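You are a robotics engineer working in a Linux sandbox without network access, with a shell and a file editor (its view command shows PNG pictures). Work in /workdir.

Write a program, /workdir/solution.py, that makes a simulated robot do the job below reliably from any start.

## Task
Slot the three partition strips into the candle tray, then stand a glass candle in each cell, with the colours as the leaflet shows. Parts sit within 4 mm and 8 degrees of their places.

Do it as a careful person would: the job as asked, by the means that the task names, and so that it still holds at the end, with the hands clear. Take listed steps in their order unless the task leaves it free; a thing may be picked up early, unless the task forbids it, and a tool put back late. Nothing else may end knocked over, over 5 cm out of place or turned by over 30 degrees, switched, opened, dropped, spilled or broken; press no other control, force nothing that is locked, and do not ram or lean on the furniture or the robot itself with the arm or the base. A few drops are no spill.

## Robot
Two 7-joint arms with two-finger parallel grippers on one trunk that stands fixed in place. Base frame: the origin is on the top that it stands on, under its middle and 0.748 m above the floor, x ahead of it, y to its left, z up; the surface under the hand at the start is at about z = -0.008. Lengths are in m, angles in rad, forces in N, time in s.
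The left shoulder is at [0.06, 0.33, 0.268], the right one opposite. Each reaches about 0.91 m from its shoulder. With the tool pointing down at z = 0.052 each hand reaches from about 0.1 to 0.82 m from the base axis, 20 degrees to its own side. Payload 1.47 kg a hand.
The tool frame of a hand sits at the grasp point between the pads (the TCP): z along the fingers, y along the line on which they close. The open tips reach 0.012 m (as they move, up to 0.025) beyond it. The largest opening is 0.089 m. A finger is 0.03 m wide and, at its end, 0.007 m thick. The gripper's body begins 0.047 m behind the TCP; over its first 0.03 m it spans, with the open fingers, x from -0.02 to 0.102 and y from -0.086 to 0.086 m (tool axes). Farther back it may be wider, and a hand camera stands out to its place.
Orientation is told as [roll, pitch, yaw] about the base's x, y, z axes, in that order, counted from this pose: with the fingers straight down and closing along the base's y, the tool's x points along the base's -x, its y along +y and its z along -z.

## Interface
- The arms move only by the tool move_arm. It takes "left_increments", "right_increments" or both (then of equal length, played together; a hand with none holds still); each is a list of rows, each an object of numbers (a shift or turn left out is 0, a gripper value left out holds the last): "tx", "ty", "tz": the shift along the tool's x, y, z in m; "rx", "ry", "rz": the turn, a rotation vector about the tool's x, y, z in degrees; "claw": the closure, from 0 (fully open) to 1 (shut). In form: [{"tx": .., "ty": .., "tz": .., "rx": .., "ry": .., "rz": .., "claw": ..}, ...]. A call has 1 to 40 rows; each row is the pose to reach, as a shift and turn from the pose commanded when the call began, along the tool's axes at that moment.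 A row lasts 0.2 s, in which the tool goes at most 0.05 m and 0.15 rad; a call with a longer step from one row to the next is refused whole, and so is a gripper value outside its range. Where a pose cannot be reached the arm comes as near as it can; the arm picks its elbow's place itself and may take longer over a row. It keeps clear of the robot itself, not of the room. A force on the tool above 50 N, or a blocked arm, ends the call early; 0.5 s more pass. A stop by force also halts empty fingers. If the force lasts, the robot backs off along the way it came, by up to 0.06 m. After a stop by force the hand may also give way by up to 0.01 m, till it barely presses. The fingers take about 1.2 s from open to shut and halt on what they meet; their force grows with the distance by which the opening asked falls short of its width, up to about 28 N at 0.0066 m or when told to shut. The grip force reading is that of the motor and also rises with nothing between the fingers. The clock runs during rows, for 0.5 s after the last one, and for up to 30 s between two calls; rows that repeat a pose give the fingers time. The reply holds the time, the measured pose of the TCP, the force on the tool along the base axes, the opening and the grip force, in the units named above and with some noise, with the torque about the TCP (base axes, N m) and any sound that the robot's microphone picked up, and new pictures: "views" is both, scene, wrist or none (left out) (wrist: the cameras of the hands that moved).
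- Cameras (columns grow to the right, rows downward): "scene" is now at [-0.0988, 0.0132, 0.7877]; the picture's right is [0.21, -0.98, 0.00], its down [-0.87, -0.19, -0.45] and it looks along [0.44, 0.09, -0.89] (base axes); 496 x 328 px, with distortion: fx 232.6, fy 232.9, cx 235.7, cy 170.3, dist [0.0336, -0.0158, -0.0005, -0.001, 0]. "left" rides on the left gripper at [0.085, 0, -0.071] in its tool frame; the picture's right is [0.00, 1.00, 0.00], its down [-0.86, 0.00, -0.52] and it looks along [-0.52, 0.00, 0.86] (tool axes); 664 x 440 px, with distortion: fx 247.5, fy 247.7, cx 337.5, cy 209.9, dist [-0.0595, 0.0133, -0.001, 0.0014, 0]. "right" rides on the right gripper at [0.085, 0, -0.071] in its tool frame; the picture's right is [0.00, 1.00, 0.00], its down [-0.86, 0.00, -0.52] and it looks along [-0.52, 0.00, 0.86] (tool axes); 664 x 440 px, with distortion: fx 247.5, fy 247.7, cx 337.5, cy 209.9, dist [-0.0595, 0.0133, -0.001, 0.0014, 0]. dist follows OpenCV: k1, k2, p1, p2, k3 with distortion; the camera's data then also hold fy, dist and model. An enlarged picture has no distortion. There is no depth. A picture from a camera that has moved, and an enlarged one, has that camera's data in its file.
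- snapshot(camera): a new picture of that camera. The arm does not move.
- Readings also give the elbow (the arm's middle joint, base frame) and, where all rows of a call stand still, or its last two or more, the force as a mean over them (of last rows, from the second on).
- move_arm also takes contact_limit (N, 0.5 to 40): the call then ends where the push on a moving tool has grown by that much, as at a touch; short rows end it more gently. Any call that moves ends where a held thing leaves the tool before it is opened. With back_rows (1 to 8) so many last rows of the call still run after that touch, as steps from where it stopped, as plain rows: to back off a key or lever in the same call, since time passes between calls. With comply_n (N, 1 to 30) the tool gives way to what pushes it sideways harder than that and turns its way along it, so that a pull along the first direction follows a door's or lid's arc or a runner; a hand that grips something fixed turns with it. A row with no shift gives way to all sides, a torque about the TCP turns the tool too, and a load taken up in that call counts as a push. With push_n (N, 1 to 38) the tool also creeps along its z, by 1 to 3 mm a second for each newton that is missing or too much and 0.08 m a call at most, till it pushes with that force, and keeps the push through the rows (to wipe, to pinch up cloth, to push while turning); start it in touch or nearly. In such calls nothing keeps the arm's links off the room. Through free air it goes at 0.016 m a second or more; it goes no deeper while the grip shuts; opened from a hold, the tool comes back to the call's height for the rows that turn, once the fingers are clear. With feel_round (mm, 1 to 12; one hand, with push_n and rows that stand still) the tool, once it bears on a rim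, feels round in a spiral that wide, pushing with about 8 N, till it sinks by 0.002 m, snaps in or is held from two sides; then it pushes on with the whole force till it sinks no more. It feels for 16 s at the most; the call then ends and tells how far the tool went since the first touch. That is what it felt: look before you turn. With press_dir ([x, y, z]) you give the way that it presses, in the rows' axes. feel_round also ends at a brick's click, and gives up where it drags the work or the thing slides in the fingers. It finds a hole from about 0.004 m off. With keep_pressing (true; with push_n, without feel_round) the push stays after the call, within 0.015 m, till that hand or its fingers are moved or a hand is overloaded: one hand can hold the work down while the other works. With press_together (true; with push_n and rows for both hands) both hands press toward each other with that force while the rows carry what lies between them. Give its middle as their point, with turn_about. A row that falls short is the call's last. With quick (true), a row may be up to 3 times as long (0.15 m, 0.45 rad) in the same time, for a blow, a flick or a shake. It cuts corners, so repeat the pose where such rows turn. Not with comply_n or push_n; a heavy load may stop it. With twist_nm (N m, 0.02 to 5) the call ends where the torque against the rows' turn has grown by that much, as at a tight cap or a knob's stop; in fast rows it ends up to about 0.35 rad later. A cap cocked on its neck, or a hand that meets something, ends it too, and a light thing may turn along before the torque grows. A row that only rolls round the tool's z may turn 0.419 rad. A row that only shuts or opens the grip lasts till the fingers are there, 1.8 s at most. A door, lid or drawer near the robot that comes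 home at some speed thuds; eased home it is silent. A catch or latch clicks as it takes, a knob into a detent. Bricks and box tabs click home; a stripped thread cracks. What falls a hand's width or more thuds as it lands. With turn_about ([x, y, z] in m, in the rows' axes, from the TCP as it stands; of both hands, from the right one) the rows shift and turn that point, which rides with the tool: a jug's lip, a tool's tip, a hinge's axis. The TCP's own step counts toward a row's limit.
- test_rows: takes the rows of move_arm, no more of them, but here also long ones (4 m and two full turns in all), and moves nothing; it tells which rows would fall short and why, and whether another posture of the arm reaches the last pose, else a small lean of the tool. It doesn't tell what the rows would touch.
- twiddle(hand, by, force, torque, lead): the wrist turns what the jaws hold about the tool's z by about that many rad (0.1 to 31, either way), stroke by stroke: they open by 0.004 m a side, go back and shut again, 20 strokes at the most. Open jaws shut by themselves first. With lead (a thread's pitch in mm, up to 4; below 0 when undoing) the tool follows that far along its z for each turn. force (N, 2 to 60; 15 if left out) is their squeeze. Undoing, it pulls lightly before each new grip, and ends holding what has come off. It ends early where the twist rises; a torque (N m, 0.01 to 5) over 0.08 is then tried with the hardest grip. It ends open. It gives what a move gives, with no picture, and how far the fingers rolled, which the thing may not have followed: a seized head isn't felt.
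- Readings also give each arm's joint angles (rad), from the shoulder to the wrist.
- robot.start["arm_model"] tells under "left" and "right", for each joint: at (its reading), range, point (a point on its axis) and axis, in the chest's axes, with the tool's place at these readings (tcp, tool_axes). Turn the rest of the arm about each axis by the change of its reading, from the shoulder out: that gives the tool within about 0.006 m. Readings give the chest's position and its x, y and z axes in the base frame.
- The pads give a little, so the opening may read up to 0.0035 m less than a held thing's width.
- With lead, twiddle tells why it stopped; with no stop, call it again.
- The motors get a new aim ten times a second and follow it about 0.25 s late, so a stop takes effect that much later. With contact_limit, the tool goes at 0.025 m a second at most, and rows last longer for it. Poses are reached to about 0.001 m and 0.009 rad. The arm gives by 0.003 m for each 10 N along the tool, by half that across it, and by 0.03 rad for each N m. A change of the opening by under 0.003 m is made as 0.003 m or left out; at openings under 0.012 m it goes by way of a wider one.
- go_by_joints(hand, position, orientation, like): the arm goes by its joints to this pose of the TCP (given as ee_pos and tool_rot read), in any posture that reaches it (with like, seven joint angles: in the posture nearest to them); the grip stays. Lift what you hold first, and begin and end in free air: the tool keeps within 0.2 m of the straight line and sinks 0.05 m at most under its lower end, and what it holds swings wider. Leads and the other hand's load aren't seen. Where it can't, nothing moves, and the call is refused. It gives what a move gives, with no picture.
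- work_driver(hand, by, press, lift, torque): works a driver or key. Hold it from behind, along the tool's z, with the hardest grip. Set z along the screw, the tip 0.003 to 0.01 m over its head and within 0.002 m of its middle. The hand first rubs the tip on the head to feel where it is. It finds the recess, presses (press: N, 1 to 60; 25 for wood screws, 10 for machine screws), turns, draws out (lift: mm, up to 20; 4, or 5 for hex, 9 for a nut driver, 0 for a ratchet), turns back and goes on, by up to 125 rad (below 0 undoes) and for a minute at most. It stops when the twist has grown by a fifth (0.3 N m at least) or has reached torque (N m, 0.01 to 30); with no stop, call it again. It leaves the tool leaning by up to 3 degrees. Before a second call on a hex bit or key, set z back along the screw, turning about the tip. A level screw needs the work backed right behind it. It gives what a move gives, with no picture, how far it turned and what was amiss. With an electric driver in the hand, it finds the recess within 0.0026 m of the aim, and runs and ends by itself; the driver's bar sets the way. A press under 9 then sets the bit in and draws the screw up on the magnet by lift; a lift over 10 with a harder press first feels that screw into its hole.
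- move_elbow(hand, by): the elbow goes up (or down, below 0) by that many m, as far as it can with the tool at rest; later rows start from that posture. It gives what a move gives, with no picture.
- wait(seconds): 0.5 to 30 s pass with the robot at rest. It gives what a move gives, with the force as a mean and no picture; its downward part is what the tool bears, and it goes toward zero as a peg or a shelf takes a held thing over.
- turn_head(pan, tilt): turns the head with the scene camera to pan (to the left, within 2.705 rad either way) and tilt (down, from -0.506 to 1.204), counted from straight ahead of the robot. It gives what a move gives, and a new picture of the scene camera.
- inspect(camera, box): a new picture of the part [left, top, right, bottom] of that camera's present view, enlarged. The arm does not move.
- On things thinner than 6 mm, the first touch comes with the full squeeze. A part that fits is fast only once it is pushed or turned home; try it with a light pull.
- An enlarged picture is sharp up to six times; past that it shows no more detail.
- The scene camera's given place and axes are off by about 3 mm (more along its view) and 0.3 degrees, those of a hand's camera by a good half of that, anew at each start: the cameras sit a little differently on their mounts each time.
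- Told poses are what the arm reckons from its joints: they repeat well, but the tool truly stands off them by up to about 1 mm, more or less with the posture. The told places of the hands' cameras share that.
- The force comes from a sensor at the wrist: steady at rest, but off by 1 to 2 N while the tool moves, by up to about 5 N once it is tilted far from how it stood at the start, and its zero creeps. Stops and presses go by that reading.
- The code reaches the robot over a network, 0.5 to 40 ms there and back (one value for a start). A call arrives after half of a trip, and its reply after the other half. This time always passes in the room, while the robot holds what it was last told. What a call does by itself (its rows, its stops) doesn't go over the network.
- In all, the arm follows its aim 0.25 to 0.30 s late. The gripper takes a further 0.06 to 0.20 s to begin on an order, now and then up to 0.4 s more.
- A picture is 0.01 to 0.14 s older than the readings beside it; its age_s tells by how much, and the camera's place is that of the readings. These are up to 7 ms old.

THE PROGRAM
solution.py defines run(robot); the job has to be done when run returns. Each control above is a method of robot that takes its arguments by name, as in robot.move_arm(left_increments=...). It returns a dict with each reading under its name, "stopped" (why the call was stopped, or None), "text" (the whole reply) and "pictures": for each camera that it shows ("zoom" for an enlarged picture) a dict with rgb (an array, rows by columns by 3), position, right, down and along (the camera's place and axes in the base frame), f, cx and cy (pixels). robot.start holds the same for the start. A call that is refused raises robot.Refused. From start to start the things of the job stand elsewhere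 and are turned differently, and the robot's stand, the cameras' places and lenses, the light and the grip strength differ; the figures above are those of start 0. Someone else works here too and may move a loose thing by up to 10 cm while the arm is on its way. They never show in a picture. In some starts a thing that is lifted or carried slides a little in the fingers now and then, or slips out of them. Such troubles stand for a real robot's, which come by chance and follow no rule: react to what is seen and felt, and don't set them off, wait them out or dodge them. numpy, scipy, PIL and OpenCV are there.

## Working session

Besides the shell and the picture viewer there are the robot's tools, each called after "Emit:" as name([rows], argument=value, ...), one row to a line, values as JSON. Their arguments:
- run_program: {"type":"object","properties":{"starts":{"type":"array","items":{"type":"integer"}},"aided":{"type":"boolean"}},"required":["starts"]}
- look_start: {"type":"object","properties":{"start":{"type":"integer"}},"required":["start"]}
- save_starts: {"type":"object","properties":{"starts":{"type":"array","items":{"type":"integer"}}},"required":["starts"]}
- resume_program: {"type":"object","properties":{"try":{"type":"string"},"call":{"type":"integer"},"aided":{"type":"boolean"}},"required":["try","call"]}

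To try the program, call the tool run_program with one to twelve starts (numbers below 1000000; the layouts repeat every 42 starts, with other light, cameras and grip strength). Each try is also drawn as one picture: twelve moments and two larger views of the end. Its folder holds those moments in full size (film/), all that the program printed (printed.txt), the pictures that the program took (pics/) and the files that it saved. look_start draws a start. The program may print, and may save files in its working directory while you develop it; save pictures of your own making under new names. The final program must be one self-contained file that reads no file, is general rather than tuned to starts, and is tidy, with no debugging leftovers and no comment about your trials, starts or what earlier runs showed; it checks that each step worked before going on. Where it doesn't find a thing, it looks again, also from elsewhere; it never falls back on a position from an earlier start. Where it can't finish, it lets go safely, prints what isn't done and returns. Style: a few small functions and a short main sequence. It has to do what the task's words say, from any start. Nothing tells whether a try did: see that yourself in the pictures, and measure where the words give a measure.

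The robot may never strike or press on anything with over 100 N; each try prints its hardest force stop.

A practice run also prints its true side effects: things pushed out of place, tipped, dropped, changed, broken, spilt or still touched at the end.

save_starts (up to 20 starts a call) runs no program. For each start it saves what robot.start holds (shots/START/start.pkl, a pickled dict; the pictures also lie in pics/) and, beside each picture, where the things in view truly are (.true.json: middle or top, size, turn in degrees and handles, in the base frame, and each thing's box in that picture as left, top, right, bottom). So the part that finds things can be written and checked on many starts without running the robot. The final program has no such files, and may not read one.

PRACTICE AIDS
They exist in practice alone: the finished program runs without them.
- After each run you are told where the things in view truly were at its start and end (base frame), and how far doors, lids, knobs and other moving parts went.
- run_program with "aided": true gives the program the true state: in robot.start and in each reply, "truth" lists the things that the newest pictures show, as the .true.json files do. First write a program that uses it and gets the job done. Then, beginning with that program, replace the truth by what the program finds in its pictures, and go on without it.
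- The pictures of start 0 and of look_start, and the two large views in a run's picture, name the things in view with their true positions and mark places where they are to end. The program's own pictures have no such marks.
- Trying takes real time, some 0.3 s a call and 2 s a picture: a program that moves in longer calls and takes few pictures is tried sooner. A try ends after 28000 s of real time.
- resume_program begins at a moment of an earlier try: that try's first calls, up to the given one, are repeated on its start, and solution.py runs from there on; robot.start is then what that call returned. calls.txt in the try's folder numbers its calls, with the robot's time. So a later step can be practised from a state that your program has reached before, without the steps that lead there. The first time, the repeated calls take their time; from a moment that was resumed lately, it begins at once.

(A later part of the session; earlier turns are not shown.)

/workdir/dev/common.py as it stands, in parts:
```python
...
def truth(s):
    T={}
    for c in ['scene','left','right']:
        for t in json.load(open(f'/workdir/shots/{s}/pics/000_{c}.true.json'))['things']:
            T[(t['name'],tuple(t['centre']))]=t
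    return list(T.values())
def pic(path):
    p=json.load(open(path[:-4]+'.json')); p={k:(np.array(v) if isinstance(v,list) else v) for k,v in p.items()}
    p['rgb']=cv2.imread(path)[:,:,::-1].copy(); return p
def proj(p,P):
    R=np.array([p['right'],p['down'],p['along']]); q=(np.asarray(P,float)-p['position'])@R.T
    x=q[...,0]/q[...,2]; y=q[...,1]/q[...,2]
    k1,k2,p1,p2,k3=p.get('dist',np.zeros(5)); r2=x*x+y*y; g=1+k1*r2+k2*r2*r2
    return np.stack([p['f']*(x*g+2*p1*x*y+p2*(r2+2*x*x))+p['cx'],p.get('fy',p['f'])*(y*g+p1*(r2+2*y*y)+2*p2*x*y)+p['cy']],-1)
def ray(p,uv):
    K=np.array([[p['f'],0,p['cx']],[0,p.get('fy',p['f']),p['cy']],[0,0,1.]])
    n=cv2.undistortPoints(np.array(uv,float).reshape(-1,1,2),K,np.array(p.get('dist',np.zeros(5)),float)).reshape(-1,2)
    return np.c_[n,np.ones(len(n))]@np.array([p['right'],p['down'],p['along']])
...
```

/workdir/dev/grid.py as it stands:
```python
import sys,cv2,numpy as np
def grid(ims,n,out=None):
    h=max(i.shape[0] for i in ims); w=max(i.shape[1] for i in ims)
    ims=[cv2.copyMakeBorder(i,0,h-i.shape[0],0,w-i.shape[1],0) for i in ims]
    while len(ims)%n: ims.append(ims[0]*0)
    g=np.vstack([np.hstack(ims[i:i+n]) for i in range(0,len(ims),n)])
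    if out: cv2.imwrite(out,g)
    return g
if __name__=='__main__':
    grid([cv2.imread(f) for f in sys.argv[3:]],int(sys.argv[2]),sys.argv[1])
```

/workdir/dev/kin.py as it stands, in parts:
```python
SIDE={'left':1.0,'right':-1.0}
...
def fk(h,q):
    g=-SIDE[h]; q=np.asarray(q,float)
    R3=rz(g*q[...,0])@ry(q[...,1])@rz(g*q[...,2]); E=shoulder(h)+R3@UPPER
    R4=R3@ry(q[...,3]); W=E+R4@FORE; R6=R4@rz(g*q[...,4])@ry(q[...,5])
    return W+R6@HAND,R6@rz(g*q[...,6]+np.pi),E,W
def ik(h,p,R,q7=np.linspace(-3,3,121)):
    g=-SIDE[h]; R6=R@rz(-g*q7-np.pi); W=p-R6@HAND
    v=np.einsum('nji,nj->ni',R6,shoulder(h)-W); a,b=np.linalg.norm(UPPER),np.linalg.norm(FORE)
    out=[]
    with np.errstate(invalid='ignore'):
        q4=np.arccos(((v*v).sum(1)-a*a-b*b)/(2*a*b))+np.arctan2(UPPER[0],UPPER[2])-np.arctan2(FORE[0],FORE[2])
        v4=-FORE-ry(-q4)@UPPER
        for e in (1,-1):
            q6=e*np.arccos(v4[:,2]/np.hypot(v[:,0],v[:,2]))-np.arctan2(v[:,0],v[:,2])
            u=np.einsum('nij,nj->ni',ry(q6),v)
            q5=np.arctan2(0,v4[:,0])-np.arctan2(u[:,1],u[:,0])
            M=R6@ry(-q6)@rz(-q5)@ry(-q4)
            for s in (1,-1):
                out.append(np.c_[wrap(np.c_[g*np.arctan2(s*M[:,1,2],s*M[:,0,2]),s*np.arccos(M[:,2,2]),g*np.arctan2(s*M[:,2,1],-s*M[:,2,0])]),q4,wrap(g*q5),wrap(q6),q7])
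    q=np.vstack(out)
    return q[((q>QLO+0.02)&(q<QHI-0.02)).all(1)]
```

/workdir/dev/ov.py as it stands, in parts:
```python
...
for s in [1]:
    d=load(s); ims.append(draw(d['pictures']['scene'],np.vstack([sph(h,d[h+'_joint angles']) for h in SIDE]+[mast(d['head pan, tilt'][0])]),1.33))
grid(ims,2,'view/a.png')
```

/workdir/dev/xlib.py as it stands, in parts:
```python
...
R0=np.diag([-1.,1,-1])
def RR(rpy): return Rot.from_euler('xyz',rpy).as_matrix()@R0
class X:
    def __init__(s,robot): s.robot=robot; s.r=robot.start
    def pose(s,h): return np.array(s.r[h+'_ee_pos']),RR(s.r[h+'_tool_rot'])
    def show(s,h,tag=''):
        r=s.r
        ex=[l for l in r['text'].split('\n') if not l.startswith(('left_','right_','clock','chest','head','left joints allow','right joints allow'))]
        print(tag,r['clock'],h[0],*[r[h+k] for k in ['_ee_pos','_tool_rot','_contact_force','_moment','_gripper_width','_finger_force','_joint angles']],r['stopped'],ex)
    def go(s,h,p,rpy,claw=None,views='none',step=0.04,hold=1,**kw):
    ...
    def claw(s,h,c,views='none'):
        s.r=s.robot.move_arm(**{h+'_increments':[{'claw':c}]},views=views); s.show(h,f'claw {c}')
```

View /workdir/view/a.png

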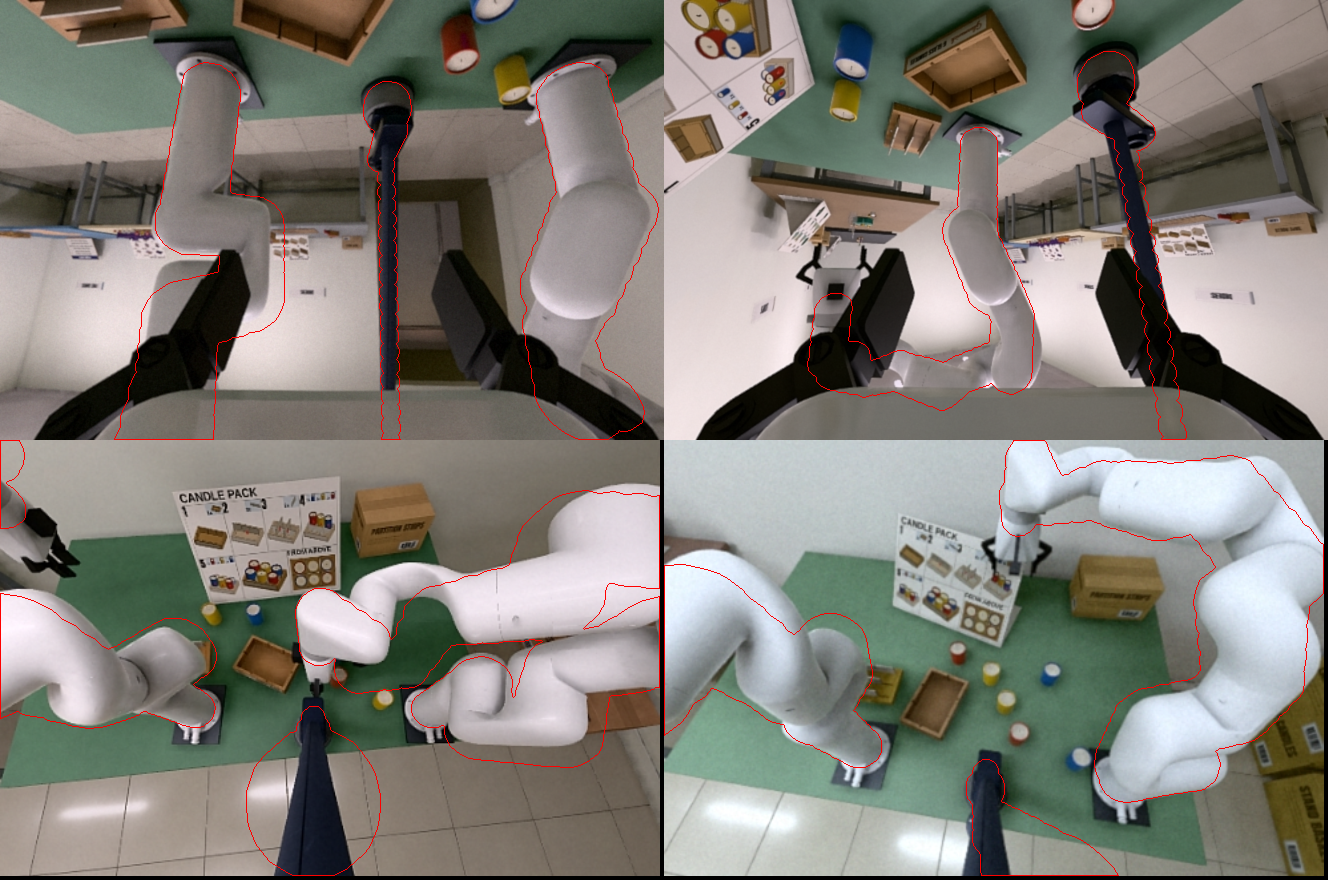

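```bash
cd /workdir; python3 - <<'E'
import sys; sys.path.insert(0,'dev')
from common import *
from xlib import RR
np.set_printoptions(precision=4,suppress=True,linewidth=200)
P='runs/006_start15/pics/'
def ony(p,uv,y=0):
    d=ray(p,uv); return p['position']+d*((y-p['position'][1])/d[:,1:2])
p=pic(P+'008_left.png'); print(ony(p,[(301,145),(272,260),(239,388)])); print(ony(p,[(327,88),(252,152)],0.022))
p=pic(P+'012_right.png'); print(ony(p,[(447,122),(470,220),(486,290)])); print(ony(p,[(409,112),(432,92),(490,132)],-0.0))
# rectified views of tray and rack
P='runs/005_start0/pics/'
def rect(p,c,yaw,z,w,h,k=4000):
    a=np.radians(yaw); u,v=np.meshgrid(np.arange(-w*k/2,w*k/2+1)/k,-np.arange(-h*k/2,h*k/2+1)/k)
    Pp=np.stack([c[0]+u*np.cos(a)-v*np.sin(a),c[1]+u*np.sin(a)+v*np.cos(a),u*0+z],-1); m=proj(p,Pp).astype(np.float32)
    im=cv2.remap(p['rgb'][:,:,::-1],m[...,0],m[...,1],cv2.INTER_CUBIC)
    for t in range(-12,13):
        x=int(w*k/2+t*k/100); cv2.line(im,(x,0),(x,8 if t%5 else 16),(255,255,255)); y=int(h*k/2+t*k/100); cv2.line(im,(0,y),(8 if t%5 else 16,y),(255,255,255))
    return im
a=rect(pic(P+'005_zoom.png'),(0.363,0.043),-18,0.030,0.2,0.14)
b=rect(pic(P+'006_left.png'),(0.244,0.321),-85,0.012,0.26,0.18,3000)
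grid([a,b],2,'view/a.png')
E
```

```text
[[-0.0065  0.      0.1161]
 [-0.0442  0.      0.2864]
 [-0.0817 -0.      0.4357]]
[[ 0.0594  0.022   0.0611]
 [-0.1014  0.022   0.0995]]
[[-0.0034  0.      0.1002]
 [-0.0415  0.      0.2652]
 [-0.0704  0.      0.3772]]
[[ 0.1006  0.      0.1243]
 [ 0.0333  0.      0.0582]
 [-0.1863 -0.      0.0536]]
```

View /workdir/view/a.png

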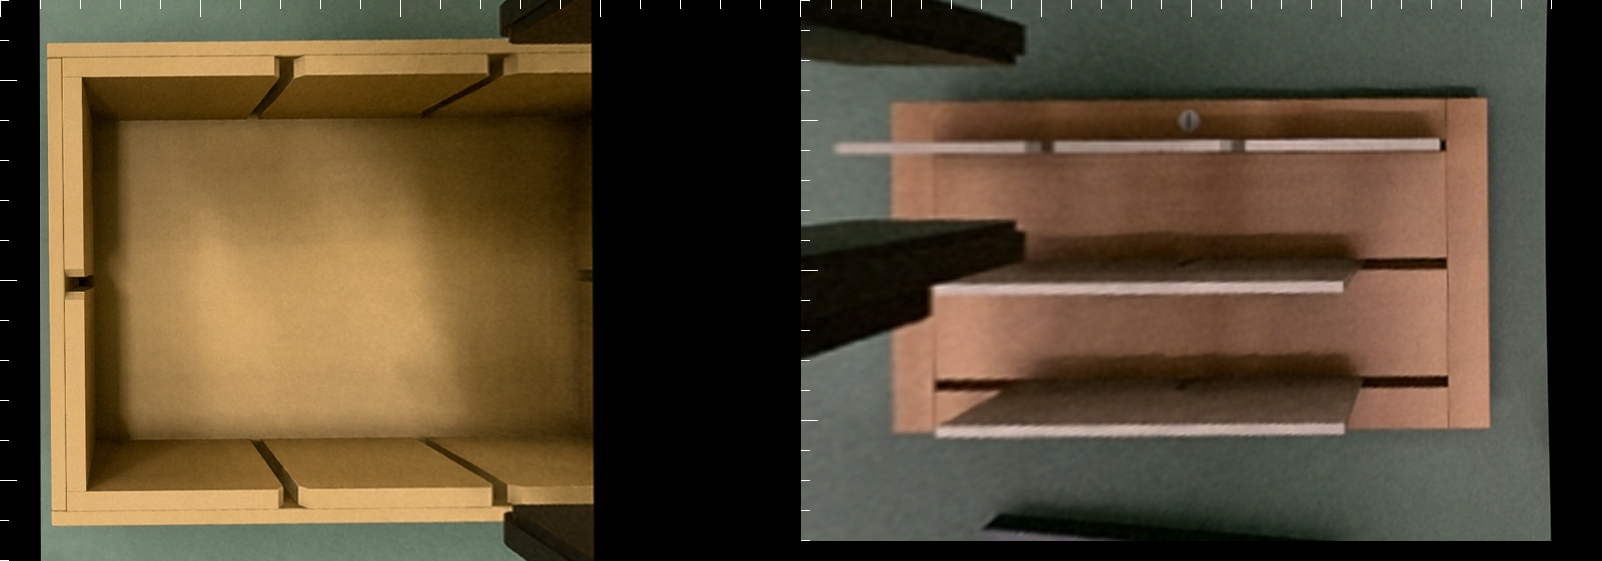

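```bash
cd /workdir; cat dev/xlib.py dev/kin.py - > solution.py <<'E'
def run(robot):
    x=X(robot)
    def jq(h,q):
        p,R=fk(h,q)[:2]
        try:
            t=time.time()
            x.r=robot.go_by_joints(hand=h,position=p.tolist(),orientation=Rot.from_matrix(R@R0).as_euler('xyz').tolist(),like=[float(v) for v in q]); x.show(h,'jg %.1f'%(time.time()-t))
        except robot.Refused as e: print('refused',e)
    def jg(h,p,rpy):
        q=ik(h,np.array(p),RR(rpy))
        if not len(q): print('no ik',p,rpy); return
        E=fk(h,q)[2]
        c=abs(q[:,2])*0.5+abs(q[:,4])*.3-3*E[:,2]
        q=q[np.argmin(c)]; print('want',q.round(3)); jq(h,q)
    for h in SIDE: jq(h,[2.0,0,-2.75,1.87,0,1.27,0])
    robot.turn_head(pan=0,tilt=1.15)
    jg('left',[0.3,0.12,0.2],[0,0,np.pi/2])
    x.claw('left',0.46)
    jg('right',[0.3,-0.03,0.23],[0,-1.2,np.pi/2])
    robot.inspect(camera='right',box=[140,10,530,270])
    jg('left',[0.3,0.12,0.2],[0,0,np.pi])
    robot.inspect(camera='right',box=[140,10,530,270])
    jg('right',[0.3,-0.2,0.2],[0,0,np.pi])
    for h in SIDE: jq(h,[2.0,0,-2.75,1.87,0,1.27,0])
    for y in [0,0.8,1.57,2.4,3.1]:
        jg('left',[0.097,-0.223,0.17],[0,0,-y])
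        t=time.time();print(robot.test_rows(left_increments=[{'tz':0.11}])['text'],time.time()-t)
E
```

```text
(no output)
```

Emit:
run_program(starts=[1], aided=true)

```text
start 1: the program ran to its end; ended at 30 s after 22 calls; force stops 0; side effects: none; picture: runs/007_start1/film.png
truly, at the start (base frame, m): candle tray middle [0.213, 0.169, 0.014], turned -17.0 degrees; long partition strip middle [0.295, 0.393, 0.024], turned -92.0 degrees; short partition strip middle [0.215, 0.396, 0.024], turned -92.0 degrees; short partition strip middle [0.255, 0.395, 0.024], turned -92.0 degrees; glass candle middle [0.142, -0.07, 0.029], turned -2.0 degrees; glass candle middle [0.229, -0.031, 0.029], turned -163.0 degrees; glass candle middle [0.335, -0.155, 0.029], turned 36.0 degrees; glass candle middle [0.097, -0.223, 0.029], turned -22.0 degrees; glass candle middle [0.315, 0.02, 0.029], turned 167.0 degrees; glass candle middle [0.375, 0.128, 0.029], turned -102.0 degrees; leaflet middle [0.59, 0.167, 0.126], turned -108.0 degrees; partition strip carton middle [0.672, -0.353, 0.067], turned -88.0 degrees
truly, at the end (base frame, m): candle tray middle [0.213, 0.169, 0.014], turned -17.0 degrees; long partition strip middle [0.295, 0.393, 0.024], turned -92.0 degrees; short partition strip middle [0.215, 0.396, 0.024], turned -92.0 degrees; short partition strip middle [0.255, 0.395, 0.024], turned -92.0 degrees; glass candle middle [0.142, -0.07, 0.029], turned -2.0 degrees; glass candle middle [0.229, -0.031, 0.029], turned -163.0 degrees; glass candle middle [0.335, -0.155, 0.029], turned 36.0 degrees; glass candle middle [0.097, -0.223, 0.029], turned -22.0 degrees; glass candle middle [0.315, 0.02, 0.029], turned 167.0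 degrees; glass candle middle [0.375, 0.128, 0.029], turned -102.0 degrees
jg 2.9 4.4 l [0.4101, 0.6567, 0.2874] [-0.002, 0.005, -2.386] [-0.1, -0.2, 0.0] [0.03, -0.02, 0.0] 0.0889 0.1 [1.559, 0.003, -2.311, 1.874, 0.002, 1.265, 0.005] None []
jg 2.9 8.6 r [0.4103, -0.6566, 0.2875] [-0.003, 0.0, 2.391] [0.1, -0.1, 0.3] [0.01, 0.03, 0.0] 0.0889 0.1 [1.583, 0.0, -2.335, 1.869, 0.003, 1.271, -0.002] None []
want [ 7.230e-01 -4.930e-01 -4.000e-03  2.588e+00 -2.000e-03  1.047e+00
 -8.500e-01]
jg 2.2 13.0 l [0.3001, 0.12, 0.2003] [0.0, 0.0, 1.572] [0.3, 0.0, -0.1] [0.01, 0.05, 0.0] 0.0889 0.1 [0.714, -0.492, 0.003, 2.587, 0.002, 1.047, -0.852] None []
claw 0.46 14.4 l [0.2999, 0.1199, 0.2001] [-0.002, 0.0, 1.571] [0.2, -0.2, -0.1] [0.03, 0.04, -0.01] 0.0476 0.0 [0.716, -0.492, 0.003, 2.587, 0.0, 1.047, -0.852] None []
want [ 1.215 -0.669 -0.677  2.862  1.426  0.579  0.9  ]
jg 1.6 17.1 r [0.2996, -0.03, 0.23] [-0.006, -1.197, 1.574] [-1.4, 0.9, 1.7] [-0.27, -0.07, -0.18] 0.0889 0.0 [1.169, -0.649, -0.634, 2.862, 1.445, 0.607, 0.895] None []
want [ 0.676 -0.494  0.04   2.588  0.022  1.047  0.7  ]
jg 1.7 19.6 l [0.2999, 0.12, 0.1998] [0.0, 0.0, -3.14] [0.0, -0.1, 0.4] [0.01, 0.01, -0.01] 0.0476 0.1 [0.649, -0.494, 0.065, 2.588, 0.035, 1.047, 0.691] None []
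want [ 0.503 -0.685 -0.006  2.712 -0.004  1.114  0.5  ]
jg 1.6 22.0 r [0.3, -0.2009, 0.2001] [-0.002, 0.002, 3.14] [0.1, 0.0, -0.3] [0.0, 0.03, 0.0] 0.0889 0.1 [0.522, -0.689, -0.024, 2.714, -0.017, 1.114, 0.511] None []
jg 2.8 25.8 l [0.4102, 0.6572, 0.2872] [0.0, 0.0, -2.396] [-0.1, 0.1, -0.2] [0.0, 0.0, 0.0] 0.0476 0.1 [1.651, -0.005, -2.402, 1.866, -0.003, 1.274, -0.002] None []
jg 2.5 29.4 r [0.4102, -0.6571, 0.2878] [0.0, 0.002, 2.391] [-0.1, -0.3, -0.1] [0.04, -0.01, -0.01] 0.0889 0.1 [1.689, 0.0, -2.44, 1.869, 0.0, 1.271, 0.0] None []
want [ 1.547  0.332 -0.048  1.783  0.018  1.026 -1.65 ]
refused it found no way there; nothing moved
every row is in reach 0.0571286678314209
want [ 1.547  0.332 -0.048  1.783  0.018  1.026 -2.45 ]
refused it found no way there; nothing moved
every row is in reach 0.05513143539428711
want [ 1.757  0.344 -0.287  1.782  0.112  1.031  3.   ]
refused it found no way there; nothing moved
every row is in reach 0.06204104423522949
want [ 1.489  0.332  0.017  1.783 -0.007  1.026  2.25 ]
refused it found no way there; nothing moved
every row is in reach 0.05709052085876465
want [ 1.489  0.332  0.017  1.783 -0.007  1.026  1.55 ]
refused it found no way there; nothing moved
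every row is in reach 0.05615711212158203
```

```bash
cd /workdir; P=$(ls -d runs/*_start1 | tail -1); cut -c1-260 $P/printed.txt; python3 - $P <<'E'
import sys; sys.path.insert(0,'dev')
from common import *
ims=[]
for f in sorted(glob.glob(sys.argv[1]+'/pics/*zoom.png')):
    p=pic(f); k=3000
    u,v=np.meshgrid(np.arange(-360,360)/k,np.arange(450,-120,-1)/k)
    m=proj(p,np.stack([0.3+u,0.12+0*u,0.2+v],-1)).astype(np.float32)
    im=cv2.remap(p['rgb'][:,:,::-1],m[...,0],m[...,1],cv2.INTER_CUBIC); im=(255*(im/255.)**0.6).astype(np.uint8)
    for i in range(0,720,30):
        for j in range(0,570,30): cv2.circle(im,(i,j),2 if (i==360 or j==450) else 0,(0,0,255),-1)
    ims.append(im)
grid(ims,2,'view/a.png')
E
```

```text
jg 2.9 4.4 l [0.4101, 0.6567, 0.2874] [-0.002, 0.005, -2.386] [-0.1, -0.2, 0.0] [0.03, -0.02, 0.0] 0.0889 0.1 [1.559, 0.003, -2.311, 1.874, 0.002, 1.265, 0.005] None []
jg 2.9 8.6 r [0.4103, -0.6566, 0.2875] [-0.003, 0.0, 2.391] [0.1, -0.1, 0.3] [0.01, 0.03, 0.0] 0.0889 0.1 [1.583, 0.0, -2.335, 1.869, 0.003, 1.271, -0.002] None []
want [ 7.230e-01 -4.930e-01 -4.000e-03  2.588e+00 -2.000e-03  1.047e+00
 -8.500e-01]
jg 2.2 13.0 l [0.3001, 0.12, 0.2003] [0.0, 0.0, 1.572] [0.3, 0.0, -0.1] [0.01, 0.05, 0.0] 0.0889 0.1 [0.714, -0.492, 0.003, 2.587, 0.002, 1.047, -0.852] None []
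claw 0.46 14.4 l [0.2999, 0.1199, 0.2001] [-0.002, 0.0, 1.571] [0.2, -0.2, -0.1] [0.03, 0.04, -0.01] 0.0476 0.0 [0.716, -0.492, 0.003, 2.587, 0.0, 1.047, -0.852] None []
want [ 1.215 -0.669 -0.677  2.862  1.426  0.579  0.9  ]
jg 1.6 17.1 r [0.2996, -0.03, 0.23] [-0.006, -1.197, 1.574] [-1.4, 0.9, 1.7] [-0.27, -0.07, -0.18] 0.0889 0.0 [1.169, -0.649, -0.634, 2.862, 1.445, 0.607, 0.895] None []
want [ 0.676 -0.494  0.04   2.588  0.022  1.047  0.7  ]
jg 1.7 19.6 l [0.2999, 0.12, 0.1998] [0.0, 0.0, -3.14] [0.0, -0.1, 0.4] [0.01, 0.01, -0.01] 0.0476 0.1 [0.649, -0.494, 0.065, 2.588, 0.035, 1.047, 0.691] None []
want [ 0.503 -0.685 -0.006  2.712 -0.004  1.114  0.5  ]
jg 1.6 22.0 r [0.3, -0.2009, 0.2001] [-0.002, 0.002, 3.14] [0.1, 0.0, -0.3] [0.0, 0.03, 0.0] 0.0889 0.1 [0.522, -0.689, -0.024, 2.714, -0.017, 1.114, 0.511] None []
jg 2.8 25.8 l [0.4102, 0.6572, 0.2872] [0.0, 0.0, -2.396] [-0.1, 0.1, -0.2] [0.0, 0.0, 0.0] 0.0476 0.1 [1.651, -0.005, -2.402, 1.866, -0.003, 1.274, -0.002] None []
jg 2.5 29.4 r [0.4102, -0.6571, 0.2878] [0.0, 0.002, 2.391] [-0.1, -0.3, -0.1] [0.04, -0.01, -0.01] 0.0889 0.1 [1.689, 0.0, -2.44, 1.869, 0.0, 1.271, 0.0] None []
want [ 1.547  0.332 -0.048  1.783  0.018  1.026 -1.65 ]
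refused it found no way there; nothing moved
every row is in reach 0.0571286678314209
want [ 1.547  0.332 -0.048  1.783  0.018  1.026 -2.45 ]
refused it found no way there; nothing moved
every row is in reach 0.05513143539428711
want [ 1.757  0.344 -0.287  1.782  0.112  1.031  3.   ]
refused it found no way there; nothing moved
every row is in reach 0.06204104423522949
want [ 1.489  0.332  0.017  1.783 -0.007  1.026  2.25 ]
refused it found no way there; nothing moved
every row is in reach 0.05709052085876465
want [ 1.489  0.332  0.017  1.783 -0.007  1.026  1.55 ]
refused it found no way there; nothing moved
every row is in reach 0.05615711212158203
```

View /workdir/view/a.png

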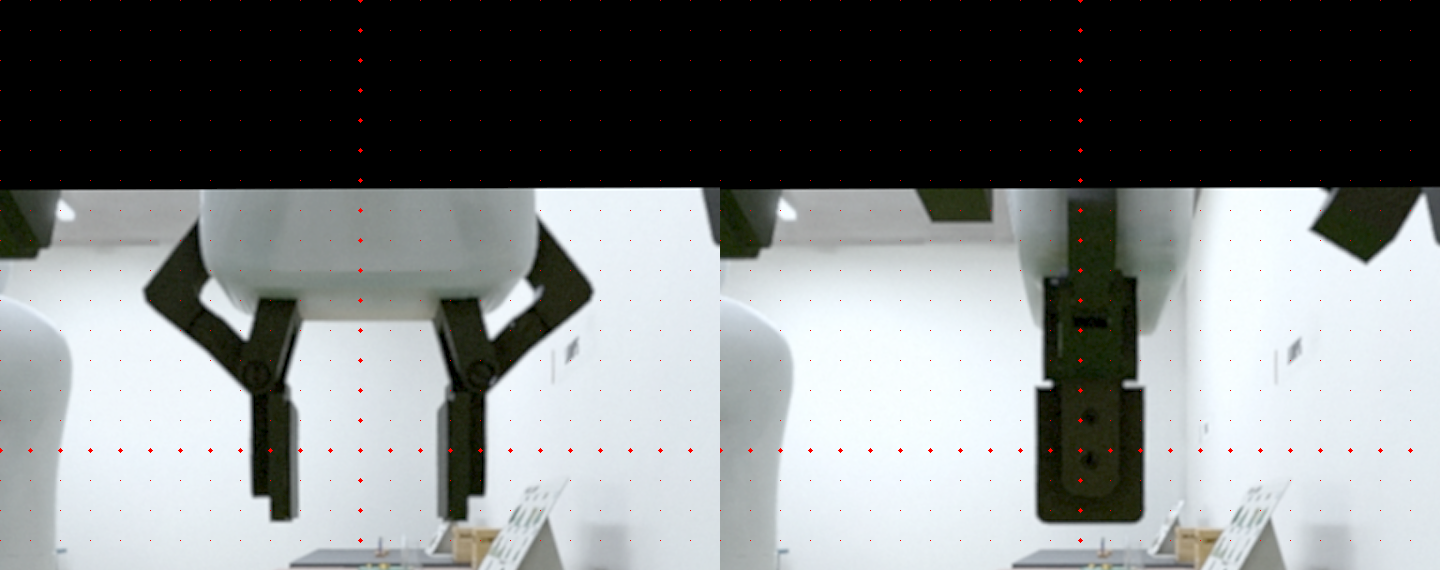

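```bash
cd /workdir; cat > dev/p1_arms.py <<'E'
"""Packs the candle tray: the long strip, the two short ones, then six candles."""
from dataclasses import dataclass, replace
from itertools import product

import cv2
import numpy as np
from scipy import ndimage, optimize
from scipy.spatial.transform import Rotation

# Sizes of the pack at scale 1, in m. Its true scale is measured.
TRAY = np.array([0.181, 0.1256, 0.0383])
WALL, FLOOR, PITCH = 0.0088, 0.004, 0.0555
STRIP_LENGTH = {"long": 0.171, "short": 0.1157}
STRIP_THICK, STRIP_HIGH = 0.003, 0.0462
RACK_PITCH, RACK_FLOOR = 0.040, 0.006
RADIUS, CANDLE_HIGH = 0.0241, 0.0683

# The robot's build.
SIDE = {"left": 1.0, "right": -1.0}
UPPER_ARM = np.array([0.0525, 0, 0.293])
FOREARM = np.array([-0.0775, 0, 0.3425])
WRIST = np.array([-0.076, 0, 0.2468])
JOINT_MIN = np.array([-3.054, -2.024, -3.054, -0.052, -3.054, -1.658, -3.054])
JOINT_MAX = np.array([3.054, 2.059, 3.054, 3.159, 3.054, 3.106, 3.054])
PARKED = np.array([2.0, 0.0, -2.6, 1.8, 0.0, 1.34, 0.0])
DOWN = np.diag([-1.0, 1.0, -1.0])
UP = np.array([0.0, 0.0, 1.0])
OPEN = 0.089


class Setback(Exception):
    """A step did not work; the program looks again and retries."""


# ---------------------------------------------------------------- kinematics

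def rz(angle):
    c, s, o = np.cos(angle), np.sin(angle), np.zeros(np.shape(angle))
    return np.stack([c, -s, o, s, c, o, o, o, o + 1], -1).reshape(o.shape + (3, 3))


def ry(angle):
    c, s, o = np.cos(angle), np.sin(angle), np.zeros(np.shape(angle))
    return np.stack([c, o, s, o, o + 1, o, -s, o, c], -1).reshape(o.shape + (3, 3))


def wrap(angle, period=2 * np.pi):
    return (angle + period / 2) % period - period / 2


def norm(vectors):
    return np.linalg.norm(vectors, axis=-1)


def level(heading):
    """Axes of a tool that points down, its camera's side toward the heading."""
    return rz(heading + np.pi) @ DOWN


def other(hand):
    return "left" if hand == "right" else "right"


def shoulder(hand):
    return np.array([0.06, 0.33 * SIDE[hand], 0.268])


def link_frames(hand, q):
    """Origin and axes of links 2 to 6 and of the tool, for one or many postures."""
    turn = -SIDE[hand]
    r2 = rz(turn * q[..., 0]) @ ry(q[..., 1])
    r3 = r2 @ rz(turn * q[..., 2])
    r4 = r3 @ ry(q[..., 3])
    r5 = r4 @ rz(turn * q[..., 4])
    r6 = r5 @ ry(q[..., 5])
    elbow = shoulder(hand) + r3 @ UPPER_ARM
    wrist = elbow + r4 @ FOREARM
    tool = wrist + r6 @ WRIST, r6 @ rz(turn * q[..., 6] + np.pi)
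    base = np.broadcast_to(shoulder(hand), elbow.shape)
    return [(base, r2), (base, r3), (elbow, r4), (wrist, r5), (wrist, r6), tool]


def postures(hand, tcp, axes):
    """Elbow-up joint angles that reach a tool pose, sampled over the last joint."""
    turn, q7 = -SIDE[hand], np.linspace(-2.9, 2.9, 59)
    r6 = axes @ rz(-turn * q7 - np.pi)
    back = (shoulder(hand) - tcp) @ r6 + WRIST
    a, b = norm(UPPER_ARM), norm(FOREARM)
    bend = np.arctan2(UPPER_ARM[0], UPPER_ARM[2]) - np.arctan2(FOREARM[0], FOREARM[2])
    found = []
    with np.errstate(invalid="ignore"):
        q4 = np.arccos((norm(back) ** 2 - a * a - b * b) / (2 * a * b)) + bend
        back4 = -FOREARM - ry(-q4) @ UPPER_ARM
        for elbow, lean in product((1, -1), (1, -1)):
            q6 = elbow * np.arccos(back4[:, 2] / norm(back[:, ::2])) - np.arctan2(back[:, 0], back[:, 2])
            back5 = np.einsum("nij,nj->ni", ry(q6), back)
            q5 = np.arctan2(0, back4[:, 0]) - np.arctan2(back5[:, 1], back5[:, 0])
            r3 = r6 @ ry(-q6) @ rz(-q5) @ ry(-q4)
            q1 = np.arctan2(lean * r3[:, 1, 2], lean * r3[:, 0, 2])
            q3 = np.arctan2(lean * r3[:, 2, 1], -lean * r3[:, 2, 0])
            q2 = lean * np.arccos(r3[:, 2, 2])
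            found.append(np.c_[turn * q1, q2, turn * q3, q4, wrap(turn * q5), wrap(q6), q7])
    q = np.vstack(found)
    q = q[((q > JOINT_MIN + 0.04) & (q < JOINT_MAX - 0.04)).all(1)]
    return q[(abs(q[:, 1]) < 1.5) & (abs(q[:, 2]) < 1.6) & (abs(q[:, 4]) < 1.8) & (q[:, 3] > 0.7)]


def beads(*corners):
    """Spheres (x, y, z, radius) strung along a polyline."""
    corners = np.array(corners, float)
    return np.vstack([np.linspace(a, b, int(norm((b - a)[:3]) / a[3]) + 1, endpoint=False)
                      for a, b in zip(corners, corners[1:])] + [corners[-1:]])


LINK_SHAPES = [
    beads((0, 0.075, 0, 0.05), (0, 0.075, 0.13, 0.05)),
    beads((0, 0, 0.17, 0.05), (0.0525, 0, 0.293, 0.052)),
    beads((0, -0.07, 0, 0.05), (-0.0775, -0.06, 0.1, 0.046), (-0.0775, 0, 0.12, 0.046), (-0.0775, 0, 0.24, 0.042)),
    beads((0, -0.06, -0.07, 0.03), (0, -0.05, 0, 0.04)),
    beads((0, 0, 0, 0.04), (-0.076, 0, -0.01, 0.04), (-0.076, 0, 0.1, 0.04)),
]


def hand_shape(opening):
    """Spheres round the gripper, its camera and its knuckles, in the tool's axes."""
    half = np.vstack([beads((0, 0.02, -0.12, 0.038), (0, 0.02, -0.085, 0.038)),
                      beads((0.05, 0.008, -0.085, 0.024), (0.083, 0.008, -0.083, 0.024)),
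                      beads((0, 0.048 + opening / 4, -0.06, 0.017), (0, opening / 2 + 0.006, -0.026, 0.015))])
    return np.vstack([half, half * [1, -1, 1, 1]])


def arm_spheres(hand, q, tool_shape):
    """Centres (posture, sphere, xyz) and radii of the spheres that cover an arm."""
    shapes = [s * [1, -SIDE[hand], 1, 1] for s in LINK_SHAPES] + [tool_shape]
    centres = [origin[:, None] + s[:, :3] @ axes.transpose(0, 2, 1)
               for s, (origin, axes) in zip(shapes, link_frames(hand, q))]
    return np.concatenate(centres, 1), np.concatenate(shapes)[:, 3]


def rod_distance(points, a, b):
    a, way = np.array(a), np.subtract(b, a)
    return norm(points - a - np.clip((points - a) @ way / (way @ way), 0, 1)[..., None] * way)


def box_distance(points, top, yaw, size):
    beyond = abs((points - top + UP * size[2] / 2) @ rz(yaw)) - np.array(size) / 2
    return norm(np.maximum(beyond, 0)) + np.minimum(beyond.max(-1), 0)


def body_gap(hand, centres, radii):
    """Least gap of each posture to the head's mast, the parked arm and its own column."""
    own, far = shoulder(hand), shoulder(other(hand))
    gap = np.min([rod_distance(centres, (0, 0, 0), (0, 0, 0.035)) - 0.05,
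                  box_distance(centres, np.array([-0.02, 0, 0.1]), 0.0, (0.17, 0.055, 0.06)),
                  rod_distance(centres, (0, 0, 0.09), (-0.165, 0, 0.79)) - 0.024,
                  rod_distance(centres, far * [1, 1, 0], far + 0.32 * UP) - 0.055], 0) - radii
    skip = len(LINK_SHAPES[0])
    column = rod_distance(centres[:, skip:], own * [1, 1, 0], own) - 0.05 - radii[skip:]
    return np.minimum(gap.min(1), column.min(1))


# -------------------------------------------------------------------- motion

class Arms:
    """The robot's controls, spoken to in poses of the base frame."""

    def __init__(self, robot):
        self.robot, self.now = robot, robot.start
        self.aim = {hand: self.pose(hand) for hand in SIDE}

    def pose(self, hand):
        turn = Rotation.from_euler("xyz", self.now[hand + "_tool_rot"])
        return np.array(self.now[hand + "_ee_pos"]), turn.as_matrix() @ DOWN

    def joints(self, hand):
        return np.array(self.now[hand + "_joint angles"])

    def opening(self, hand):
        return self.now[hand + "_gripper_width"]

    def force(self, hand):
        return np.array(self.now[hand + "_contact_force"])

    def arrived(self, hand, reply, tcp, axes):
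        """Takes in a move's reply and tells whether the hand got to its aim."""
        self.now = reply
        at, turned = self.pose(hand)
        there = not reply["stopped"] and norm(at - tcp) < 0.003 and abs(turned - axes).max() < 0.025
        self.aim[hand] = (tcp, axes) if there else (at, turned)
        return there

    def rows(self, hand, tcp, axes, step):
        start, start_axes = self.aim[hand]
        shift = (tcp - start) @ start_axes
        turn = Rotation.from_matrix(start_axes.T @ axes).as_rotvec(degrees=True)
        count = min(39, int(max(norm(shift) / step, norm(turn) / 7)) + 1)
        return [dict(zip(("tx", "ty", "tz", "rx", "ry", "rz"), (np.r_[shift, turn] * part).tolist()))
                for part in [*np.arange(1, count + 1) / count, 1.0]]

    def can_reach(self, hand, tcp, axes):
        reply = self.robot.test_rows(**{hand + "_increments": self.rows(hand, tcp, axes, 0.02)})
        return "fall short" not in reply["text"]

    def line(self, hand, tcp, axes, step=0.025, opening=None, **options):
        """Moves the tool in a straight line."""
        rows = self.rows(hand, tcp, axes, step)
        if opening is not None:
            rows[0]["claw"] = float(np.clip(1 - opening / OPEN, 0, 1))
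        return self.arrived(hand, self.robot.move_arm(**{hand + "_increments": rows}, **options), tcp, axes)

    def shift(self, hand, by, **options):
        return self.line(hand, self.aim[hand][0] + by, self.aim[hand][1], **options)

    def jaws(self, hand, opening):
        row = {"claw": float(np.clip(1 - opening / OPEN, 0, 1))}
        self.now = self.robot.move_arm(**{hand + "_increments": [row]})
        return self.opening(hand)

    def hop(self, hand, q, pose=None):
        """Moves by the joints to a posture near by."""
        tcp, axes = pose or link_frames(hand, q)[-1]
        angles = Rotation.from_matrix(axes @ DOWN).as_euler("xyz")
        try:
            reply = self.robot.go_by_joints(hand=hand, position=tcp.tolist(),
                                            orientation=angles.tolist(), like=q.tolist())
        except self.robot.Refused:
            return False
        return self.arrived(hand, reply, tcp, axes)
E
cat > dev/p3_plan.py <<'E'


# ------------------------------------------------------------------ planning

@dataclass
class Grip:
    """A way to hold a part: where its top's middle is from the TCP, in level tool axes."""
    hand: str
    tilt: float
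    offset: np.ndarray

    def pose(self, top, heading):
        return top - level(heading) @ self.offset, level(heading) @ ry(self.tilt)


def grips_for(part, hand, tilt):
    """A short strip is held beside its slot; a candle a little aside, to clear its neighbours."""
    pad, depth, aside = {"long": (0.014, 0.010, [0.0]),
                         "short": (0.014, 0.010, [-0.026, 0.026])}.get(part.kind, (0.015, 0.0075, [-0.004, 0.004]))
    return [Grip(hand, tilt, ry(tilt) @ UP * pad - np.array([x, 0, depth]) * part.scale) for x in aside]


def penalty(gap, wanted):
    return np.maximum(1 - gap / wanted, 0) ** 2


def crowding(scene, hand, q, tool_shape):
    """Cost of each posture for coming near the robot's body and the things round it."""
    centres, radii = arm_spheres(hand, q, tool_shape)
    loose = np.min([centres[..., 2] - scene.table] + [t.distance(centres) for t in scene.things()], 0)
    return (4 * penalty(body_gap(hand, centres, radii), 0.035)
            + 4 * penalty((loose - radii).min(1), 0.012)
            + penalty((scene.bulk_distance(centres) - radii).min(1), 0.04))


def best_posture(scene, hand, tcp, axes, opening=OPEN):
    """Cost and joint angles of the easiest posture for a tool pose."""
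    q = postures(hand, tcp, axes)
    if not len(q):
        return np.inf, None
    elbow_lean = link_frames(hand, q)[2][1][:, 2, 1]
    cost = (crowding(scene, hand, q, hand_shape(opening)) + 3 * elbow_lean ** 2 + 0.3 * q[:, 2] ** 2
            + 0.5 * penalty(np.minimum(q - JOINT_MIN, JOINT_MAX - q), 0.4).sum(1)
            + 0.3 * penalty(q[:, 3] - 0.7, 1.5) + 0.01 * q[:, 6] ** 2)
    return cost.min(), q[cost.argmin()]


def finger_gap(tcp, heading, opening, things):
    """Least gap between the fingers' outline and the things beside them."""
    outline = np.array([(x * a, y * (opening / 2 + b), 0.022) for x, y in product((1, -1), (1, -1))
                        for a, b in ((0.015, 0), (0.015, 0.007), (0.008, 0.013), (0, 0.013))])
    return min([t.distance(tcp + outline @ level(heading).T).min() for t in things], default=1.0)


def headings(scene, grip, spot, opening):
    """(cost, heading) for each way to hold a part at a spot, the best first."""
    steps = 2 if spot.kind in STRIP_LENGTH else 24
    beside = [t for t in scene.things() if t.kind in COLOURS and norm((t.top - spot.top)[:2]) > 0.02]
    ranked = []
    for heading in spot.yaw + np.arange(steps) * 2 * np.pi / steps:
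        tcp, axes = grip.pose(spot.top, heading)
        gap = finger_gap(tcp, heading, opening, beside)
        if gap > 0.002 and not scene.was_refused(grip.hand, tcp, axes):
            cost = best_posture(scene, grip.hand, tcp, axes, opening)[0] + 3 * penalty(gap, 0.012)
            ranked.append((cost, heading))
    return sorted(ranked) or [(np.inf, 0.0)]


def plan_transfer(scene, part, place):
    """Cost, grip and heading with which one hand best takes a part to a place."""
    best = np.inf, None, None
    for tilt in (0.0, 0.25, -0.25, 0.5):
        if best[0] < 4 * abs(tilt):
            break
        for grip in (g for hand in SIDE for g in grips_for(part, hand, tilt)):
            cost, heading = headings(scene, grip, part, part.width + APPROACH_GAP)[0]
            if cost < best[0]:
                cost += headings(scene, grip, place, part.width + RELEASE_GAP)[0][0] + 4 * abs(tilt)
                best = min(best, (cost, grip, heading), key=lambda plan: plan[0])
    return best


def route(scene, hand, start, goal, tool_shape):
    """Postures that lead to the goal in short hops, drawing the arm in and up if need be."""
    def drawn_in(q, bend):
        return np.array([min(q[0] + q[2], 1.35), bend[0], 0, bend[1], 0, np.pi - sum(bend), q[6]])

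    def spaced(corners, step):
        pace = np.array([1, 1, 1, 1, 0.5, 0.5, 0.3])
        return np.vstack([np.linspace(a, b, int(max(*abs(b - a) * pace, abs((b - a)[[0, 2]].sum())) / step) + 2)[1:]
                          for a, b in zip(corners, corners[1:])])

    ways = [[start, goal]]
    for bend in ((-0.4, 2.52), (-0.6, 2.25)):
        ways += [[start, drawn_in((start + goal) / 2, bend), goal],
                 [start, drawn_in(start, bend), drawn_in(goal, bend), goal]]
    costs = [crowding(scene, hand, spaced(way, 0.06), tool_shape).max() + 0.1 * len(way) for way in ways]
    return spaced(ways[int(np.argmin(costs))], 1.25)
E
cat > dev/p2_things.py <<'E'


# -------------------------------------------------------------------- things
COLOURS = ("red", "yellow", "blue")
APPROACH_GAP, RELEASE_GAP = 0.022, 0.005
HOVER = 0.10

@dataclass(eq=False)
class Thing:
    """The tray, a strip ("long", "short") or a candle (its colour), by the middle of its top."""
    kind: str
    top: np.ndarray
    yaw: float = 0.0
    scale: float = 1.0

    @property
    def size(self):
        if self.kind in STRIP_LENGTH:
            return np.array([STRIP_LENGTH[self.kind], STRIP_THICK, STRIP_HIGH]) * self.scale
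        return (TRAY if self.kind == "tray" else np.array([2 * RADIUS, 2 * RADIUS, CANDLE_HIGH])) * self.scale

    @property
    def width(self):
        return self.size[1]

    def at(self, local):
        """Base-frame place of points given in the thing's own frame at scale 1."""
        return self.top + self.scale * np.asarray(local) @ rz(self.yaw).T

    def distance(self, points):
        if self.kind not in COLOURS:
            return box_distance(points, self.top, self.yaw, self.size)
        away = points - self.top
        beyond = np.stack([norm(away[..., :2]) - self.width / 2, away[..., 2]], -1)
        return norm(np.maximum(beyond, 0)) + np.minimum(beyond.max(-1), 0)

STEPS=[('long',0,0,0),('short',-.5,0,np.pi/2),('short',.5,0,np.pi/2),('yellow',0,.5,0),('red',-1,.5,0),('blue',1,.5,0),('yellow',0,-.5,0),('blue',-1,-.5,0),('red',1,-.5,0)]
def place_of(tray,st):
    k,x,y,a=st
    return Thing(k,tray.at([x*PITCH,y*PITCH,FLOOR-TRAY[2]+(STRIP_HIGH if k in STRIP_LENGTH else CANDLE_HIGH)]),tray.yaw+a,tray.scale)
class TScene:
    def __init__(s,T):
        s.refused=[]; s.bulk=[]; s.parts=[]; s.packed=[]; n=0
        for t in T:
            top=np.array([*t['centre'][:2],t['foot_top_z'][1]]); y=np.radians(t['yaw'])
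            if t['name']=='candle tray': sc=t['size'][0]/TRAY[0]; s.tray=Thing('tray',top,y,sc); s.table=t['foot_top_z'][0]
            elif 'candle' in t['name']: s.parts.append(Thing(COLOURS[n%3],top,0.0,sc)); n+=1
            elif t['name'].endswith('strip'): s.parts.append(Thing(t['name'].split()[0],top,y,sc))
            else: s.bulk.append((np.array([*top[:2],0.3]),y,(*t['size'][:2],0.6)))
    def things(s): return [s.tray]+s.parts+s.packed
    def bulk_distance(s,p): return np.min([np.ones(p.shape[:-1])]+[box_distance(p,*b) for b in s.bulk],0)
    def was_refused(s,h,p,R): return any(h==a and norm(p-b)<0.012 and abs(R-c).max()<0.1 for a,b,c in s.refused)
E
cat > dev/t_plan.py <<'E'
from common import *
import time
for f in ['p1_arms','p2_things','p3_plan']: exec(open(f'dev/{f}.py').read())
for s in range(30):
    sc=TScene(truth(s)); o=''; t=time.time()
    for st in STEPS:
        pl=place_of(sc.tray,st); c=[p for p in sc.parts if p.kind==pl.kind]
        if not c: continue
        cost,g,hd=plan_transfer(sc,c[0],pl)
        o+=f" {g.hand[0]}{g.tilt:+.1f}:{cost:.1f}".replace('+0.0','') if g else ' NONE'
        sc.parts.remove(c[0]); sc.packed.append(pl)
    print(s,o,'%.1fs'%(time.time()-t))
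E
python3 dev/t_plan.py
```

```text
0  r:0.2 r:0.2 r:0.1 r:0.0 r:0.0 r:0.1 r:0.0 r:1.1 l:1.2 2.6s
1  l:0.6 r:0.3 l:0.8 r:0.0 r:0.1 r:0.0 r:0.0 r:1.2 l-0.2:1.3 2.3s
2  r:0.1 r:0.1 r:0.1 l:0.1 r:0.1 l:0.0 l:0.0 l:1.2 l:1.1 2.2s
3  r:0.1 r:0.0 r:0.1 l:0.0 r:0.4 l:0.1 r:0.0 r-0.2:1.5 l+0.2:1.6 2.3s
4  r:0.1 r:0.0 r:0.1 l:0.0 r:0.0 r:0.0 l:0.1 r-0.2:1.5 r-0.2:1.6 2.0s
5  l:0.1 r:0.0 r:0.0 r:0.0 l:0.1 l:0.1 r:0.0 r:0.8 l:0.9 1.4s
6  r:0.2 r:0.0 r:0.3 l:0.0 l:0.0 l:0.3 l:0.0 l:1.2 l:2.2 2.3s
7  r+0.5:3.8 r-0.2:1.2 r-0.2:1.2 l:0.2 r-0.2:2.3 l:1.0 l:0.3 r-0.2:1.7 l-0.2:1.6 3.1s
8  l:0.0 l:0.0 l:0.0 l+0.2:1.1 r:0.2 r-0.2:1.9 l:0.0 r-0.2:1.3 r-0.2:2.3 2.3s
9  l:0.2 r:0.3 r:0.2 l:0.1 l:1.4 l:0.9 l:0.1 l:0.8 r:0.8 1.8s
10  r+0.2:1.2 r+0.2:1.3 r:0.3 r:0.1 r:0.1 r:0.1 r-0.2:1.3 l-0.2:1.7 r:1.5 2.7s
11  l:0.2 r:0.2 r:0.3 l:0.0 l:0.0 r:0.0 l:0.1 l:0.8 r:0.9 1.4s
12  r:0.0 r:0.2 r:0.1 l:0.0 l:0.0 r:0.1 l:0.1 l:1.2 l:1.0 1.7s
13  r:0.4 r:0.7 r:0.2 r:0.0 r:0.0 r-0.2:1.1 r-0.2:1.1 r:1.4 r:1.5 3.2s
14  r:0.1 r:0.1 r:0.1 r:0.0 l:0.0 r:0.1 r:0.0 l:0.9 l:0.8 1.4s
15  l:0.7 l-0.2:2.3 r+0.2:1.2 l:0.7 r:0.1 r:0.0 l:0.2 r:1.4 r:1.5 2.2s
16  r:0.1 r:0.3 r:0.3 r:0.0 r:0.0 r:0.4 r:0.5 r:2.4 r:4.2 2.5s
17  r:0.1 r:0.6 r:0.1 r:0.0 l:0.2 l:0.0 l:0.0 l:0.7 r:0.7 1.4s
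18  r:0.1 r:0.0 l:0.0 l:0.0 r:0.1 r:0.1 r:0.2 r:0.9 1.0s
19  l:0.2 r:0.2 l:0.3 r:0.0 r:0.2 r:0.0 r:0.0 r:0.9 l:0.9 1.5s
20  l:0.2 r:0.0 r:0.1 l:0.0 l:0.1 r:0.0 l:0.3 l:1.2 l:1.2 2.1s
21  r:0.1 r:0.0 r:0.0 r:0.0 r:0.2 l:0.0 r:0.0 r:0.9 l:0.9 1.4s
22  l:0.3 r:0.1 r:0.1 r:0.0 l:0.3 l:0.1 l:0.2 r:0.9 l:0.8 1.4s
23  r:0.1 r:0.1 r:0.1 l:0.2 r:0.1 l:0.1 l:0.1 r-0.2:1.6 r-0.2:1.6 2.0s
24  r:0.1 r:0.0 r:0.1 r:0.0 l:0.1 l:0.0 l:0.0 r:1.1 l:1.2 2.1s
25  r:0.2 r:0.3 r:0.1 l-0.2:1.1 r:0.1 l:0.1 l:0.1 r:1.2 l:1.3 2.6s
26  r:0.0 r:0.0 r:0.1 r:0.1 r:0.1 r:0.3 r-0.2:1.3 l:1.1 l:1.1 2.1s
27  r:0.2 r:0.1 r:0.1 r:0.0 l:0.0 r:0.0 r:0.0 l+0.2:1.6 l+0.2:1.7 1.9s
28  r:0.1 r:0.1 r:0.1 l:0.0 l:0.0 r-0.2:1.1 l:0.0 l:1.2 r:1.3 2.5s
29  r:0.0 r:0.1 r:0.0 l:0.0 l:0.1 l:0.2 l:0.0 r:1.1 l:1.1 2.1s
```

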